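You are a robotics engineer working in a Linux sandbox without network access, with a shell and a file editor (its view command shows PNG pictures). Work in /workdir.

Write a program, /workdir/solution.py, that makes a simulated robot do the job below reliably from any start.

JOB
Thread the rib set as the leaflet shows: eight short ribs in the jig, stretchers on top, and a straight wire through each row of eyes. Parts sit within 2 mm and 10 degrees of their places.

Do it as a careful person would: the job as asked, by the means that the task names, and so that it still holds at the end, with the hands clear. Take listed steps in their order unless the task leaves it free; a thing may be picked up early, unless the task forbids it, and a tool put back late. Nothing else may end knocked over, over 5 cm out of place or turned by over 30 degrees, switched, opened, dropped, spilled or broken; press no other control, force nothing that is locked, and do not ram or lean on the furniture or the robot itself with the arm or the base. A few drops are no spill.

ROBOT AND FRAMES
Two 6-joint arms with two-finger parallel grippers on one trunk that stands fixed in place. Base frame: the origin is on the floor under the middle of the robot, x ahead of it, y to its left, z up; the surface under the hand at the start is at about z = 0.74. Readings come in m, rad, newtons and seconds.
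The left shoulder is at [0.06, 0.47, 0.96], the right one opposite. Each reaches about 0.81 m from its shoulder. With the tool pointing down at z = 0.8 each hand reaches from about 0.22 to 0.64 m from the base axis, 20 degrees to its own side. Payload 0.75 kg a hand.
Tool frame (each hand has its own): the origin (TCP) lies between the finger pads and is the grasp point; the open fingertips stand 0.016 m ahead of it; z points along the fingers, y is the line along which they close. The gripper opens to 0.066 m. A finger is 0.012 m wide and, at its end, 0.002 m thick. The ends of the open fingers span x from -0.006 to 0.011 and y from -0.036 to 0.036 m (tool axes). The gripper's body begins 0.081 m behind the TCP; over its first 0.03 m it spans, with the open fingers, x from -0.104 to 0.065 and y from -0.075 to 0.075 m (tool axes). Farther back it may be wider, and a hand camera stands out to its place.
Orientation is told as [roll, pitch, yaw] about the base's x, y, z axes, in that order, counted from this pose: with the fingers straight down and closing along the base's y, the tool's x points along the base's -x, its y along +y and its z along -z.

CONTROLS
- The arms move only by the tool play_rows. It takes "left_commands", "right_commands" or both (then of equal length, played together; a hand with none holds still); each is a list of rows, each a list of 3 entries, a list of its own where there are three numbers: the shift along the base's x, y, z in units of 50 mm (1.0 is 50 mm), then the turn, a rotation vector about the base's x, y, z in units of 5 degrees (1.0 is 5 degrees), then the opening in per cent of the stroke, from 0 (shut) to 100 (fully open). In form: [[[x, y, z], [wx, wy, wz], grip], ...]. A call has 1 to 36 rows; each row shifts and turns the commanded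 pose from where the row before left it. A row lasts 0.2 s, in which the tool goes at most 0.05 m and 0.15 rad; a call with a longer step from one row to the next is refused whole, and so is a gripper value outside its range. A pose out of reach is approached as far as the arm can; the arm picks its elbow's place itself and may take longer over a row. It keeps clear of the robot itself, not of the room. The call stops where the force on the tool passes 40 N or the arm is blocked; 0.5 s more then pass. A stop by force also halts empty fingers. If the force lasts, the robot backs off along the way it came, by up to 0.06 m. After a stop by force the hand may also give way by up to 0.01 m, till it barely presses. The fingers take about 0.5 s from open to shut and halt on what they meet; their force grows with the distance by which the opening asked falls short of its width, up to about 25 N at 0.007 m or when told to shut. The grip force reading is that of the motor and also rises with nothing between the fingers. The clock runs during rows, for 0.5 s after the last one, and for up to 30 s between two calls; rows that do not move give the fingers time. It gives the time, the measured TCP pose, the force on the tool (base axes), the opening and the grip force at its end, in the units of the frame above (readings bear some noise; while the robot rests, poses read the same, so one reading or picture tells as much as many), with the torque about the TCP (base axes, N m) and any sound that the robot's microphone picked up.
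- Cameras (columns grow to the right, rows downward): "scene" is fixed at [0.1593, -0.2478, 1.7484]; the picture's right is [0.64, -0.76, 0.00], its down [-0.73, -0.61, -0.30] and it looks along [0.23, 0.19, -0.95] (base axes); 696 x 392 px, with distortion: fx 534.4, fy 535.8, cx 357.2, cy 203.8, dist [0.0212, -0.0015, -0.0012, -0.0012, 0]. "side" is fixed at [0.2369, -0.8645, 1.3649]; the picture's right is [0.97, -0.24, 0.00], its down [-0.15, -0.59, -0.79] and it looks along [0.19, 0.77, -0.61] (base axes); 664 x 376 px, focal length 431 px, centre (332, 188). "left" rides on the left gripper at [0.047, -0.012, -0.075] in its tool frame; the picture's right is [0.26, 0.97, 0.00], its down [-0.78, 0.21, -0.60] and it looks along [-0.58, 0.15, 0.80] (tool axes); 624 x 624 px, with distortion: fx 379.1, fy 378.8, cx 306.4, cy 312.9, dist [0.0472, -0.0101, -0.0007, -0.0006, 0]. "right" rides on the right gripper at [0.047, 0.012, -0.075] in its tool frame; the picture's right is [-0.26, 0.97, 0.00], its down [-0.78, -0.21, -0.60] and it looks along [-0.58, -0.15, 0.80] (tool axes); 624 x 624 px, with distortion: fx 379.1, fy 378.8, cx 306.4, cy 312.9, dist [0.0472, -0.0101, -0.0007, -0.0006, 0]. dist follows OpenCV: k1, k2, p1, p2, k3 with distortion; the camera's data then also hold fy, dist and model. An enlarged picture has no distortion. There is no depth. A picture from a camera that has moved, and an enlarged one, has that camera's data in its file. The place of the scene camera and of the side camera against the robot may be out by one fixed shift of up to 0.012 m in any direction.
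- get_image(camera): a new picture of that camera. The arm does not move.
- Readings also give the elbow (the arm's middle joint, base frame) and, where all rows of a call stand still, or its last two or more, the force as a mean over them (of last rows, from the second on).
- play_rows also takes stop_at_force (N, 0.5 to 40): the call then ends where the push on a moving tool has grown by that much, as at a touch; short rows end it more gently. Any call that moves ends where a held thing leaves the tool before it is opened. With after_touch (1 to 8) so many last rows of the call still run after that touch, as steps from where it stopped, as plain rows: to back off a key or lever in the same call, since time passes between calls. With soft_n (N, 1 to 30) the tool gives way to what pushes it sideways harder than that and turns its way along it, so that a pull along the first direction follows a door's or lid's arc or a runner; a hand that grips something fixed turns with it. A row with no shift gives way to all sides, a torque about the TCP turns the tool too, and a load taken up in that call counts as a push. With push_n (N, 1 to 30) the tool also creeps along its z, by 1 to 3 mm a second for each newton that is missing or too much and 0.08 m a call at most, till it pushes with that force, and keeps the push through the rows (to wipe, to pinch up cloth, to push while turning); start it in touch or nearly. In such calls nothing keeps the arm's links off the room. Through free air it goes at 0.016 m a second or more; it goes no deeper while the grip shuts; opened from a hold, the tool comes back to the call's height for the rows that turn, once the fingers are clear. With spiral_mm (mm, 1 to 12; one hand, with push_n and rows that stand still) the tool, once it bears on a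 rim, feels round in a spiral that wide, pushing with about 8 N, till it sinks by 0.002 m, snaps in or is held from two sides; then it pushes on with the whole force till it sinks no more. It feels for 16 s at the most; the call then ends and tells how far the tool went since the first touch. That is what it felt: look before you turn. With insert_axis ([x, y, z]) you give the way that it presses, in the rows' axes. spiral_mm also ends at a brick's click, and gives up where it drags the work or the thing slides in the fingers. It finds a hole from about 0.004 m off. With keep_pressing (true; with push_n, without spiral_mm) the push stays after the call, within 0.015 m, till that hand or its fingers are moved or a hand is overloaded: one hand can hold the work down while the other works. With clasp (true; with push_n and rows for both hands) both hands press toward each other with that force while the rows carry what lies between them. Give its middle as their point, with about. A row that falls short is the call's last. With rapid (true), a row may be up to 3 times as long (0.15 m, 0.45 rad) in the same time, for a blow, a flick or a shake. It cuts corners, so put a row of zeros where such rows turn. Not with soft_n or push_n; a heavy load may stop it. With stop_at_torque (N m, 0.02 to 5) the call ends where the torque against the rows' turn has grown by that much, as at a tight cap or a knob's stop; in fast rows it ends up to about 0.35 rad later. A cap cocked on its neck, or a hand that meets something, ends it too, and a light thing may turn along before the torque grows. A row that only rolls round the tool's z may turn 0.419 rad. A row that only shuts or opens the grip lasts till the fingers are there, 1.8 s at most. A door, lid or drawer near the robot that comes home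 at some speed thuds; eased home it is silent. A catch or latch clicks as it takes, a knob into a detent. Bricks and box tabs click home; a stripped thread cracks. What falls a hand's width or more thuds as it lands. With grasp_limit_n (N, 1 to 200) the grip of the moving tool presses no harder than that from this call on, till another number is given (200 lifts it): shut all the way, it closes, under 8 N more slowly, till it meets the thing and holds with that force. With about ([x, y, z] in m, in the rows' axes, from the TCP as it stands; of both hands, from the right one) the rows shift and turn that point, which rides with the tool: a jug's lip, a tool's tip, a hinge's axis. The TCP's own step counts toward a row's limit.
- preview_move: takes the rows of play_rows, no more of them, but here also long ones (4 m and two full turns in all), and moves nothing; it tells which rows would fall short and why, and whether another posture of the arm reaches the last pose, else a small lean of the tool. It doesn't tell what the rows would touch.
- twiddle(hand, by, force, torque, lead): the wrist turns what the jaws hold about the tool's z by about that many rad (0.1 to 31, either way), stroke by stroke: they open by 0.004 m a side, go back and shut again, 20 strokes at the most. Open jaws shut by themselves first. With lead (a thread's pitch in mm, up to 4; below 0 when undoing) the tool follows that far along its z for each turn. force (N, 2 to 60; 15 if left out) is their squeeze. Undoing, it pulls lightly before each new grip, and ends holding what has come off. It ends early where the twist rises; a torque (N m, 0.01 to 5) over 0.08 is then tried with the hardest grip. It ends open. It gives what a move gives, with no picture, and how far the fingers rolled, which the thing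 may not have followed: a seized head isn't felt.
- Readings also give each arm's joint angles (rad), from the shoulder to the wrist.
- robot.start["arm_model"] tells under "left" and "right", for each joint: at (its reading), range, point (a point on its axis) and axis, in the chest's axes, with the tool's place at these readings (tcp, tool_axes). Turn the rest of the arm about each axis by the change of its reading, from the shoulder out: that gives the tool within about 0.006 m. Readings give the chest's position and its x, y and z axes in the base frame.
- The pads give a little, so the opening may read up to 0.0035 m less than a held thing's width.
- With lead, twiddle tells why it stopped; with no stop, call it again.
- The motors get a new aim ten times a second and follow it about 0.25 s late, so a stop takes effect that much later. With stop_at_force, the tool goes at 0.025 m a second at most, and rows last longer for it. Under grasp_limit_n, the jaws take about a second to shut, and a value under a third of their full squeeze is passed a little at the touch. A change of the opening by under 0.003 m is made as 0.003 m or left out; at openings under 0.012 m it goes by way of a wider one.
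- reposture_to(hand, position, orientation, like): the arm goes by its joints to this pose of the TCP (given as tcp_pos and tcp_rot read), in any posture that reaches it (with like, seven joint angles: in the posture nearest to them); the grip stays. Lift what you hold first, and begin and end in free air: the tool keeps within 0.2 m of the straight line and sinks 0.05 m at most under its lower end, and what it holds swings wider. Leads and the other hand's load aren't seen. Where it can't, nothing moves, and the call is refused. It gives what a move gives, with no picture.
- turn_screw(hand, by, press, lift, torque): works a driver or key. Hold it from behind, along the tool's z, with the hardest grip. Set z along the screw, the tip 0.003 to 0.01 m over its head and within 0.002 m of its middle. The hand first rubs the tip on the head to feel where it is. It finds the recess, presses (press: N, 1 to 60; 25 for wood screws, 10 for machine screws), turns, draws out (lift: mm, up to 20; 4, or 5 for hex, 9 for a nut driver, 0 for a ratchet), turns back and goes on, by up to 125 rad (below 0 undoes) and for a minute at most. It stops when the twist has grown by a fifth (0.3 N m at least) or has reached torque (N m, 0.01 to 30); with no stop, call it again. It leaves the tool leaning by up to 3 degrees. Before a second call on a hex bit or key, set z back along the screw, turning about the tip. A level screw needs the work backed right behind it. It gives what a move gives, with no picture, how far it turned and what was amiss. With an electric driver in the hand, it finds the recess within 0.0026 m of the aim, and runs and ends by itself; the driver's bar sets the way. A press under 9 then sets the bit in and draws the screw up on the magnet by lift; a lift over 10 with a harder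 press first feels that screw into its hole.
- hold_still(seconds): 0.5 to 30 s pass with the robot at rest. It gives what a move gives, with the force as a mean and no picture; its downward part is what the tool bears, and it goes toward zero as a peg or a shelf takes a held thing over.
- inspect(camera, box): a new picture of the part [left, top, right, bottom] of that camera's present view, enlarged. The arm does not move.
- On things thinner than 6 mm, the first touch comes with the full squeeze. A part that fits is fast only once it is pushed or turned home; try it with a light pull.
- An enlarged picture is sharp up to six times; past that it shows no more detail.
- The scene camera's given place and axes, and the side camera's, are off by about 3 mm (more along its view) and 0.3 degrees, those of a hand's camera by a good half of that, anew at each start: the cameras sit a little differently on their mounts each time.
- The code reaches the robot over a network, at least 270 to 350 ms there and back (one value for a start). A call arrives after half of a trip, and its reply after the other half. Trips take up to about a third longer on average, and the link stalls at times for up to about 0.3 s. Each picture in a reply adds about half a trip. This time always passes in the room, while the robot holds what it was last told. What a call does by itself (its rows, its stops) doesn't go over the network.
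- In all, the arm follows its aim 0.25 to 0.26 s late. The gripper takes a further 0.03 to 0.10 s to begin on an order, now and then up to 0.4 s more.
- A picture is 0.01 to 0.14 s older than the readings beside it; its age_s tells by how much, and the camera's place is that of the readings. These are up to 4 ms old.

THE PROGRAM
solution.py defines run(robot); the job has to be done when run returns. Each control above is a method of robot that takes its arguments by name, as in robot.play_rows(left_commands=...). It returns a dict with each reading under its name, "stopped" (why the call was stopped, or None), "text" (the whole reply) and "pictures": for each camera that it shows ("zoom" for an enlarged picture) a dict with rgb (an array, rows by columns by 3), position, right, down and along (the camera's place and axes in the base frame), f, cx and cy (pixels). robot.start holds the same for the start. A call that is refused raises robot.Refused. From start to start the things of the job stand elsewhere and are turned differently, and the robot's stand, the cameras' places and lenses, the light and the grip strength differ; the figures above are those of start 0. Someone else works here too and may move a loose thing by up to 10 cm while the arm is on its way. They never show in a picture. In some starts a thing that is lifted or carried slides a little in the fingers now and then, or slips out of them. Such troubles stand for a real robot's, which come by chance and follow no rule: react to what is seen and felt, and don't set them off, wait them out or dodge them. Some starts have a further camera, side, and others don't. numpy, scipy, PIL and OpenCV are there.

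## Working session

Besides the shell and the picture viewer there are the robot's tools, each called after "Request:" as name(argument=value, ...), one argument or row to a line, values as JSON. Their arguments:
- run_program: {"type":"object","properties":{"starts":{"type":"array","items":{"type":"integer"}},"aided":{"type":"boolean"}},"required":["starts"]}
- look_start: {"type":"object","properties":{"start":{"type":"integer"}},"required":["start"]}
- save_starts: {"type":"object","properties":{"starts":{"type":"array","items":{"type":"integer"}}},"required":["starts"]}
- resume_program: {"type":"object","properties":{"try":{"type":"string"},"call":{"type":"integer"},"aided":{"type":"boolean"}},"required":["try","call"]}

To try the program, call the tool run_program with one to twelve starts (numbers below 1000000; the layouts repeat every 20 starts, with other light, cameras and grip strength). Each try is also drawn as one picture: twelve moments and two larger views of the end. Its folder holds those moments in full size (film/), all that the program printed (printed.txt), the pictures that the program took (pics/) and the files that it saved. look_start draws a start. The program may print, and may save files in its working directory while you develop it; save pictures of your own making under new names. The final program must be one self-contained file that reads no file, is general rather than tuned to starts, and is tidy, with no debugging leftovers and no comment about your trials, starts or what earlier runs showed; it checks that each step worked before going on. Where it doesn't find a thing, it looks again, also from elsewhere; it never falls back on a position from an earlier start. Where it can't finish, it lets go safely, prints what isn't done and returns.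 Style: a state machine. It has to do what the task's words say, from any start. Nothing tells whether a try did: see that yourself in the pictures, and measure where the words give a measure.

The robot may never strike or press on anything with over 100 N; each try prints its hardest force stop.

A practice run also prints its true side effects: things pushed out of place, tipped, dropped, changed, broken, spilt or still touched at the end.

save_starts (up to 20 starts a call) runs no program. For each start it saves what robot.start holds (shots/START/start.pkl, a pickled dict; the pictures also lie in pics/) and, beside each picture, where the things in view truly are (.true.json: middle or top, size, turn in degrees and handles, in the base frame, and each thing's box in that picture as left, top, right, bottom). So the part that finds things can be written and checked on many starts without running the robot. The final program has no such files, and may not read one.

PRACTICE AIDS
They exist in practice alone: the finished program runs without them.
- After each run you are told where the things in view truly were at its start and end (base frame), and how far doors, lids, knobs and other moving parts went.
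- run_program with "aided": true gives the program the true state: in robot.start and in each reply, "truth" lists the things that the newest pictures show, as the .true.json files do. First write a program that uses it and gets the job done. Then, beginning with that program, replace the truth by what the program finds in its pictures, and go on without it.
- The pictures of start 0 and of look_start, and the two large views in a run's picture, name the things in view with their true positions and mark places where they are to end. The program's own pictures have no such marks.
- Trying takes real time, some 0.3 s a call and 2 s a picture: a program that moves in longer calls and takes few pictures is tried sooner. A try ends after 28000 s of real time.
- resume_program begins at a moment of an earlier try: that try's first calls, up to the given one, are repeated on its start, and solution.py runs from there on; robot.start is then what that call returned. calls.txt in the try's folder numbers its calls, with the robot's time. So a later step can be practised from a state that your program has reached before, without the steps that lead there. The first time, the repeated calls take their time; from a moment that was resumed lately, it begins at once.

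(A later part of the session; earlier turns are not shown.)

View /workdir/tmp/m.png

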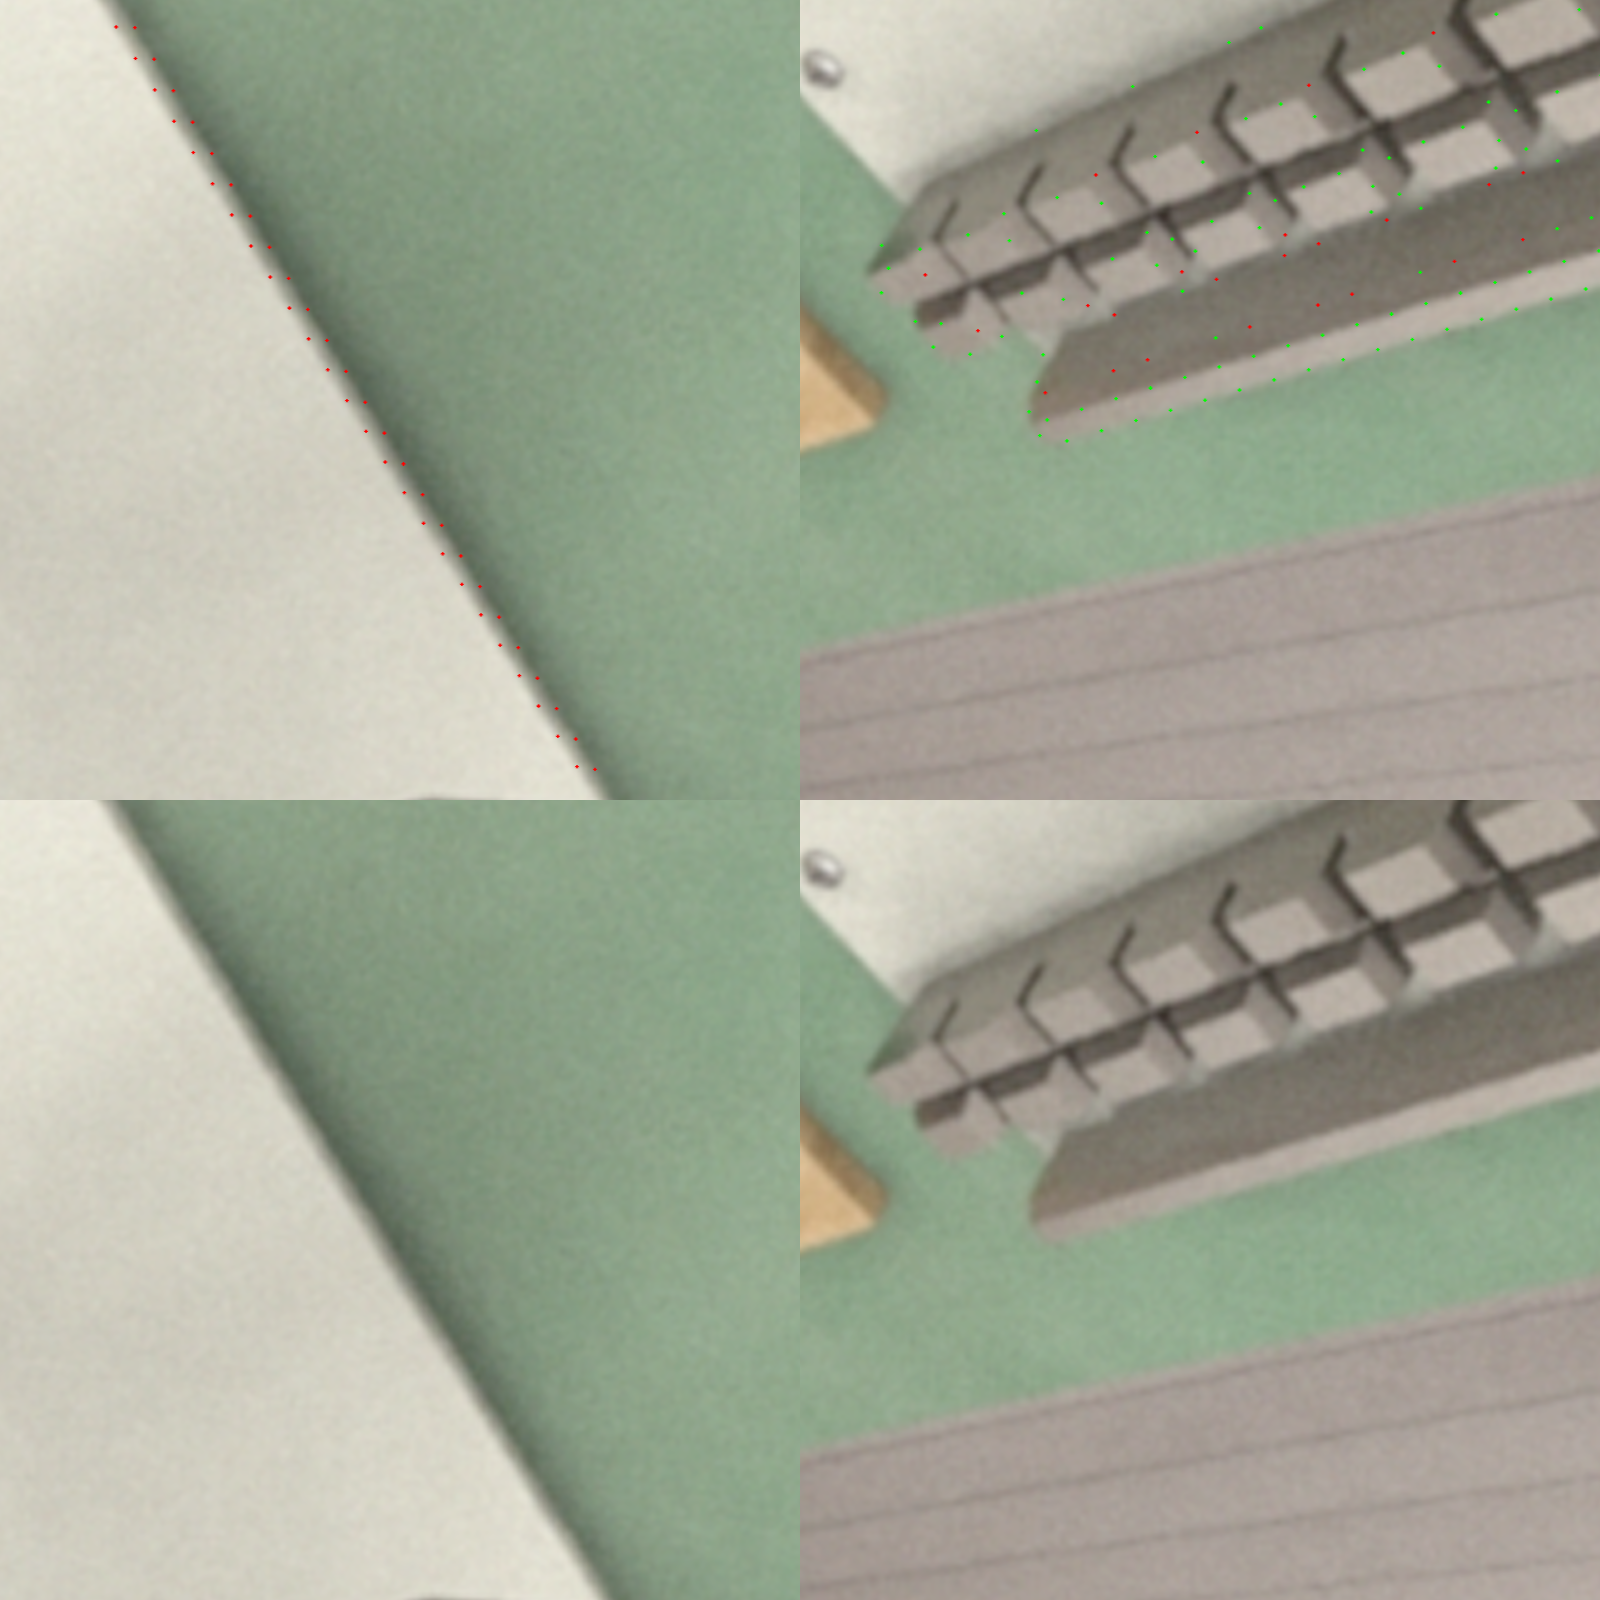

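```bash
cd /workdir && grep -m3 -B30 "PRINT Setback" runs/012_start25/log.txt | grep -vE "rows|sight|bands|gap|ALONG" | cut -c1-170 | tail -62; grep -m1 -B62 "PRINT Setback" runs/012_start25/log.txt | grep -vE "rows|sight|bands|gap|ALONG" | cut -c1-170 | head -30
```

```text
 132  366.9   move l at [401.   8. 784.] miss [-0.54 0.42 -0.42 |-2.3 -3.7 -0.2] q [-0.97  1.04  0.79  0.11  1.33 -0.9 ]
 133  369.4     TRUTH short black rib [456.   5. 768.] -89.0 [  4. 283.  12.]
 133  369.4   move l at [400.   8. 772.] miss [0.20 0.60 -1.75 |0.3 -0.0 -1.7] q [-0.97  1.06  0.8   0.11  1.31 -0.9 ]
 134  369.4   fit RIB n 56 share 0.80 weak 0.66 [-0.14 -0.01 3.44 |-17.7 -52.8 0.2] sd [1.00 0.15 1.59 |10.5 14.5 1.0]
 134  369.4   load in jig [-115.27  -32.56   21.44  134.63  -32.11   28.48] roll -0.0
 134  369.4   fit 98 n 209 share 0.83 weak 0.72 [0.17 -0.28 -0.24 |4.7 0.9 -0.8] sd [0.03 0.05 0.09 |0.8 0.8 0.5]
 136  373.5   move l at [399.   9. 780.] miss [-0.21 -0.67 0.96 |-5.3 3.5 -4.7] q [-0.97  1.06  0.78  0.1   1.35 -0.9 ]
 136  373.5 STATE check_rib slot 5 [('l', -66, 5)] real 511
 137  380.9   travel l at [440. 162. 893.] miss [-0.44 -0.80 0.48 |0.1 -0.5 -2.7] q [-0.64  0.38  1.64 -0.12  0.86  2.17]
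 138  380.9   fit 98 n 392 share 0.67 weak 0.55 [0.20 0.56 -0.11 |0.8 -0.6 0.8] sd [0.07 0.08 0.07 |1.1 0.9 0.7]
 139  388.5   travel l at [290. 470. 960.] miss [0.20 0.10 0.30 |-2.0 -2.0 2.0] q [-0.   -0.37  2.29  0.    1.22 -0.  ]
 140  395.0   travel r at [441. -87. 900.] miss [0.42 -1.38 -0.60 |0.8 1.2 2.7] q [ 0.76  0.51  1.42  0.1   0.91 -1.93]
 141  395.0   fit 98 n 379 share 0.64 weak 0.37 [-0.65 0.06 0.23 |-0.0 1.0 0.5] sd [0.07 0.09 0.07 |1.1 0.9 0.8]
 141  395.0   fit 98 n 379 share 0.64 weak 0.36 [-0.70 0.06 0.21 |0.0 0.4 0.0] sd [0.08 0.09 0.07 |1.2 1.0 0.9]
 141  395.0   fit RIB n 249 share 0.83 weak 0.68 [-0.00 2.32 3.14 |18.4 -27.1 21.5] sd [1.00 0.06 0.06 |25.5 0.8 0.8]
 141  395.0   part rib [-114.93  -33.13   21.45  134.92  -27.81   28.26] roll 1.0
 141  395.0   SEATED 5 False [ 0.06  0.19  0.41 -0.07  4.87  6.41]
 141  395.0 PRINT Setback: the rib is not seated.
--
 189  522.8   move l at [402. -16. 783.] miss [-0.67 -0.16 0.96 |3.6 -2.6 -2.1] q [-1.02  1.1   0.69  0.19  1.33 -0.96]
 190  525.4     TRUTH short black rib [456. -18. 768.] -89.0 [  4. 283.  12.]
 190  525.4   move l at [403. -16. 773.] miss [-2.08 0.50 -2.07 |-2.3 -3.0 -0.9] q [-1.02  1.12  0.67  0.2   1.32 -0.96]
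 191  525.4   fit RIB n 56 share 0.66 weak 0.57 [-0.02 0.02 0.82 |19.6 -16.8 0.0] sd [1.02 0.15 1.80 |11.3 16.7 1.0]
 191  525.4   load in jig [-113.18  -54.82   23.02  136.82  -54.76   23.86] roll 0.1
 191  525.4   fit 98 n 209 share 0.81 weak 0.71 [0.17 -0.33 -0.05 |0.4 1.4 0.3] sd [0.05 0.06 0.18 |1.0 1.4 0.5]
 193  529.2   move l at [402. -16. 785.] miss [-0.55 -0.29 -0.65 |1.7 -1.8 -2.2] q [-1.02  1.1   0.67  0.19  1.35 -0.96]
 193  529.2 STATE check_rib slot 6 [('l', -66, 10)] real 706
 194  536.6   travel l at [441. 162. 892.] miss [0.60 -0.71 1.06 |-0.0 -0.6 -2.6] q [-0.64  0.38  1.64 -0.12  0.86  2.17]
 195  536.6   fit 98 n 391 share 0.68 weak 0.56 [-0.33 0.37 -0.31 |0.9 0.8 0.8] sd [0.07 0.08 0.07 |1.1 0.9 0.7]
 196  544.2   travel l at [290. 470. 960.] miss [0.20 0.20 -0.20 |-2.0 -0.0 2.0] q [-0.   -0.37  2.28  0.    1.23  0.  ]
 197  550.9   travel r at [441. -87. 901.] miss [0.18 -1.92 -1.72 |3.2 0.9 0.5] q [ 0.76  0.5   1.42  0.1   0.91 -1.93]
 198  550.9   fit 98 n 376 share 0.64 weak 0.35 [0.22 0.23 -0.11 |-0.6 -0.5 -0.3] sd [0.07 0.09 0.07 |1.1 0.9 0.7]
 198  550.9   fit 98 n 376 share 0.64 weak 0.34 [0.23 0.26 -0.11 |-0.9 -0.4 -0.3] sd [0.08 0.10 0.07 |1.2 1.0 0.9]
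 198  550.9   fit RIB n 227 share 0.84 weak 0.67 [0.00 1.66 3.23 |13.1 -26.7 16.9] sd [1.00 0.06 0.06 |25.6 0.9 0.9]
 198  550.9   part rib [-114.94  -55.27   21.6   134.93  -51.08   28.31] roll 0.7
 198  550.9   SEATED 6 False [ 0.05 -0.01  0.55 -0.06  3.67  6.45]
 198  550.9 PRINT Setback: the rib is not seated.
--
 228  629.9   move r at [395. -19. 772.] miss [-0.71 0.38 -1.89 |0.9 0.9 -0.5] q [ 0.99  0.92  1.09 -0.18  1.07  1.05]
 229  629.9   fit RIB n 56 share 0.52 weak 0.21 [0.17 -0.18 -1.79 |-113.3 10.1 0.6] sd [1.04 0.12 2.93 |14.0 31.5 1.0]
 229  629.9   load in jig [-114.48  -54.58   22.11  135.52  -54.42   21.85] roll -0.1
 229  629.9   fit 98 n 352 share 0.62 weak 0.48 [-0.05 0.57 -0.37 |-0.7 0.5 1.8] sd [0.05 0.06 0.23 |1.0 1.7 0.4]
 229  629.9   fit 98 n 352 share 0.62 weak 0.48 [-0.05 0.57 -0.38 |-0.8 0.6 1.9] sd [0.05 0.06 0.23 |1.0 1.7 0.4]
 231  635.0   move r at [396. -19. 789.] miss [-1.61 0.94 -1.08 |-4.2 -6.8 5.1] q [ 0.99  0.89  1.08 -0.18  1.1   1.05]
 231  635.0 STATE check_rib slot 6 [('r', -66, 5)] real 810
 232  641.9   travel r at [440. -88. 900.] miss [-0.48 -0.55 -1.22 |3.3 -0.5 -3.3] q [ 0.76  0.5   1.43  0.1   0.9  -1.93]
 233  641.9   fit 98 n 375 share 0.63 weak 0.35 [0.18 0.23 0.23 |0.2 -0.8 -0.7] sd [0.07 0.10 0.07 |1.1 0.9 0.8]
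 233  641.9   fit 98 n 375 share 0.63 weak 0.34 [0.18 0.26 0.21 |0.0 -0.9 -0.9] sd [0.08 0.10 0.07 |1.2 1.0 0.9]
 234  649.5   travel r at [ 290. -470.  961.] miss [0.20 -0.50 -0.60 |2.0 0.0 2.0] q [-0.   -0.37  2.28 -0.    1.23  0.  ]
 235  656.3   travel l at [439. 162. 892.] miss [-1.73 -1.10 1.79 |3.8 -0.8 -1.2] q [-0.65  0.38  1.65 -0.12  0.85  2.17]
 236  656.3   fit 98 n 398 share 0.68 weak 0.57 [-0.19 0.05 0.23 |-0.0 0.5 -0.2] sd [0.07 0.08 0.07 |1.0 0.8 0.7]
 236  656.3   fit RIB n 221 share 0.86 weak 0.67 [0.00 -0.32 -0.10 |20.3 -0.7 0.9] sd [1.00 0.06 0.06 |25.3 1.0 0.9]
 236  656.3   part rib [-115.    -55.42   21.28  135.    -55.2    21.45] roll 1.2
 236  656.3   SEATED 6 True [ 0.   -0.4  -0.16 -0.   -0.21 -0.01]
 236  656.3 STATE choose slot 6 [('r', -66, 5)] real 832
 236  656.3 PRINT Setback: no arm can bring a rib to the next slot.
 122  348.6   travel l at [394. 237. 823.] miss [1.01 0.50 1.14 |-0.1 6.2 -3.6] q [-0.65  0.39  1.88  0.12  0.84 -0.62]
 123  348.6   fit 53 n 243 share 0.82 weak 0.30 [-0.42 -0.23 0.19 |-3.3 -3.7 -1.0] sd [0.08 0.06 0.16 |1.3 1.1 0.5]
 123  348.6   fit 53 n 243 share 0.82 weak 0.30 [-0.42 -0.23 0.18 |-3.3 -3.7 -1.0] sd [0.08 0.06 0.16 |1.3 1.1 0.5]
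 123  348.6   fit RIB n 102 share 0.70 weak 0.66 [0.00 0.39 -0.15 |35.3 -0.1 -0.2] sd [1.00 0.06 0.50 |9.6 3.0 0.7]
 123  348.6   part rib [-115.    -59.14   19.48  135.    -59.26   19.88] roll 0.1
 125  354.1   move l at [399. 235. 770.] miss [0.15 0.62 0.37 |2.9 2.0 0.9] q [-0.66  0.53  1.86  0.16  0.73 -0.66]
 126  354.1   fit 53 n 206 share 0.77 weak 0.38 [0.62 0.41 0.75 |-2.6 -0.9 0.1] sd [0.07 0.08 0.13 |1.4 0.8 0.7]
 126  354.1   fit 53 n 206 share 0.77 weak 0.38 [0.63 0.41 0.73 |-2.9 -0.9 0.1] sd [0.08 0.08 0.14 |1.4 0.8 0.7]
 126  354.1   fit RIB n 119 share 0.71 weak 0.52 [0.00 0.02 -0.19 |21.1 0.2 -1.0] sd [1.00 0.08 0.48 |7.0 2.9 0.7]
 126  354.1   part rib [-115.    -59.01   19.32  135.    -59.37   19.65] roll 1.3
 127  356.4   move l at [400. 235. 770.] miss [0.26 0.95 0.52 |-2.1 -0.1 -1.9] q [-0.67  0.54  1.85  0.19  0.75 -0.69]
 129  359.7     TRUTH short black rib [459. 234. 779.] -88.0 [  4. 283.  12.]
 129  359.7   move l at [400. 235. 785.] miss [-0.22 0.62 0.18 |-1.8 -3.2 1.7] q [-0.67  0.5   1.85  0.19  0.79 -0.69]
 129  359.7 STATE lay_rib slot 5 [('l', -66, 5)] real 484
 129  359.7   doubt l jig 0.5
 130  364.1     TRUTH short black rib [457.   2. 795.] -89.0 [  4. 283.  12.]
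 130  364.1   travel l at [400.   6. 802.] miss [-0.13 -1.72 -0.61 |5.6 -0.4 3.0] q [-0.99  0.99  0.84  0.15  1.31 -0.91]
 131  364.1   fit RIB n 56 share 0.74 weak 0.57 [-0.18 0.09 7.62 |-22.1 -69.6 0.3] sd [1.00 0.15 1.57 |10.9 14.5 1.0]
 131  364.1   load in jig [-115.21  -34.6    50.77  134.54  -35.41   61.97] roll -0.3
 131  364.1   fit 98 n 199 share 0.80 weak 0.73 [-0.27 -0.30 0.20 |2.0 1.7 -0.1] sd [0.05 0.06 0.18 |1.1 1.5 0.6]
 132  366.9     TRUTH short black rib [457.   5. 776.] -88.0 [  4. 283.  12.]
 132  366.9   move l at [401.   8. 784.] miss [-0.54 0.42 -0.42 |-2.3 -3.7 -0.2] q [-0.97  1.04  0.79  0.11  1.33 -0.9 ]
 133  369.4     TRUTH short black rib [456.   5. 768.] -89.0 [  4. 283.  12.]
 133  369.4   move l at [400.   8. 772.] miss [0.20 0.60 -1.75 |0.3 -0.0 -1.7] q [-0.97  1.06  0.8   0.11  1.31 -0.9 ]
 134  369.4   fit RIB n 56 share 0.80 weak 0.66 [-0.14 -0.01 3.44 |-17.7 -52.8 0.2] sd [1.00 0.15 1.59 |10.5 14.5 1.0]
 134  369.4   load in jig [-115.27  -32.56   21.44  134.63  -32.11   28.48] roll -0.0
 134  369.4   fit 98 n 209 share 0.83 weak 0.72 [0.17 -0.28 -0.24 |4.7 0.9 -0.8] sd [0.03 0.05 0.09 |0.8 0.8 0.5]
 136  373.5   move l at [399.   9. 780.] miss [-0.21 -0.67 0.96 |-5.3 3.5 -4.7] q [-0.97  1.06  0.78  0.1   1.35 -0.9 ]
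 136  373.5 STATE check_rib slot 5 [('l', -66, 5)] real 511
 137  380.9   travel l at [440. 162. 893.] miss [-0.44 -0.80 0.48 |0.1 -0.5 -2.7] q [-0.64  0.38  1.64 -0.12  0.86  2.17]
```

```bash
cd /workdir; ls; ls src tmp | head -100; wc -l src/*.py; cat build.sh
```

```text
__pycache__
an1.py
an2.py
an3.py
an4.py
an5.py
an6.py
ba0.py
ba1.py
build.sh
devlib.py
dv.py
e1.py
e2.py
err1.py
fing.py
fing2.py
fing3.py
fing4.py
fing5.py
fing6.py
hold1.py
hold2.py
hold3.py
jig2.py
kin0.py
kin1.py
models.py
mont.py
pics
plot.py
replay.py
runlib.py
runs
shapefit.py
shots
show.py
sim.py
solution.py
src
start0
t1.py
t10.py
t11.py
t12.py
t2.py
t3.py
t4.py
t5.py
t6.py
t7.py
t8.py
t9.py
tmp
vis0.py
vis1.py
vis2.py
wh1.py
src:
harness.py
main.py
p1_shapes.py
p2_vision.py
p3_arm.py
p4_parts.py
p5_bench.py
p6_job.py

tmp:
a.py
at.pkl
b.py
c.py
cm0.png
cm11.png
cm12.png
cm13.png
cm2.png
cm8.png
collect.py
collect2.py
d.py
e.py
err1.pkl
ev_005_start0.pkl
ev_005_start2.pkl
ev_005_start3.pkl
exp1.py
f.py
g.py
hover.pkl
hposes.pkl
jposes.pkl
m.png
m1.png
m2.png
m3.png
main010.py
main011.py
main012.py
mount.pkl
over12.pkl
over16.pkl
p_0_scene.png
p_0_side.png
p_3_scene.png
p_3_side.png
pic.py
poses0.pkl
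poses1.pkl
res.pkl
ribs.py
ribs_010_start0.pkl
ribs_010_start1.pkl
ribs_010_start10.pkl
ribs_010_start11.pkl
ribs_010_start2.pkl
ribs_010_start3.pkl
ribs_010_start4.pkl
ribs_010_start5.pkl
ribs_010_start6.pkl
ribs_010_start8.pkl
rp
s1.txt
s2.txt
scene0.png
scene1.png
src010
src011
src012
x1.py
x2.py
    97 src/harness.py
  1538 src/main.py
   211 src/p1_shapes.py
   330 src/p2_vision.py
   367 src/p3_arm.py
   131 src/p4_parts.py
   181 src/p5_bench.py
   318 src/p6_job.py
  3173 total
#!/bin/bash
cd /workdir
cat src/p[0-9]_*.py > src/main.py
if [ "$1" = final ]; then cp src/main.py solution.py; else cat src/main.py src/harness.py $1 > solution.py; fi
python3 -m py_compile solution.py
```

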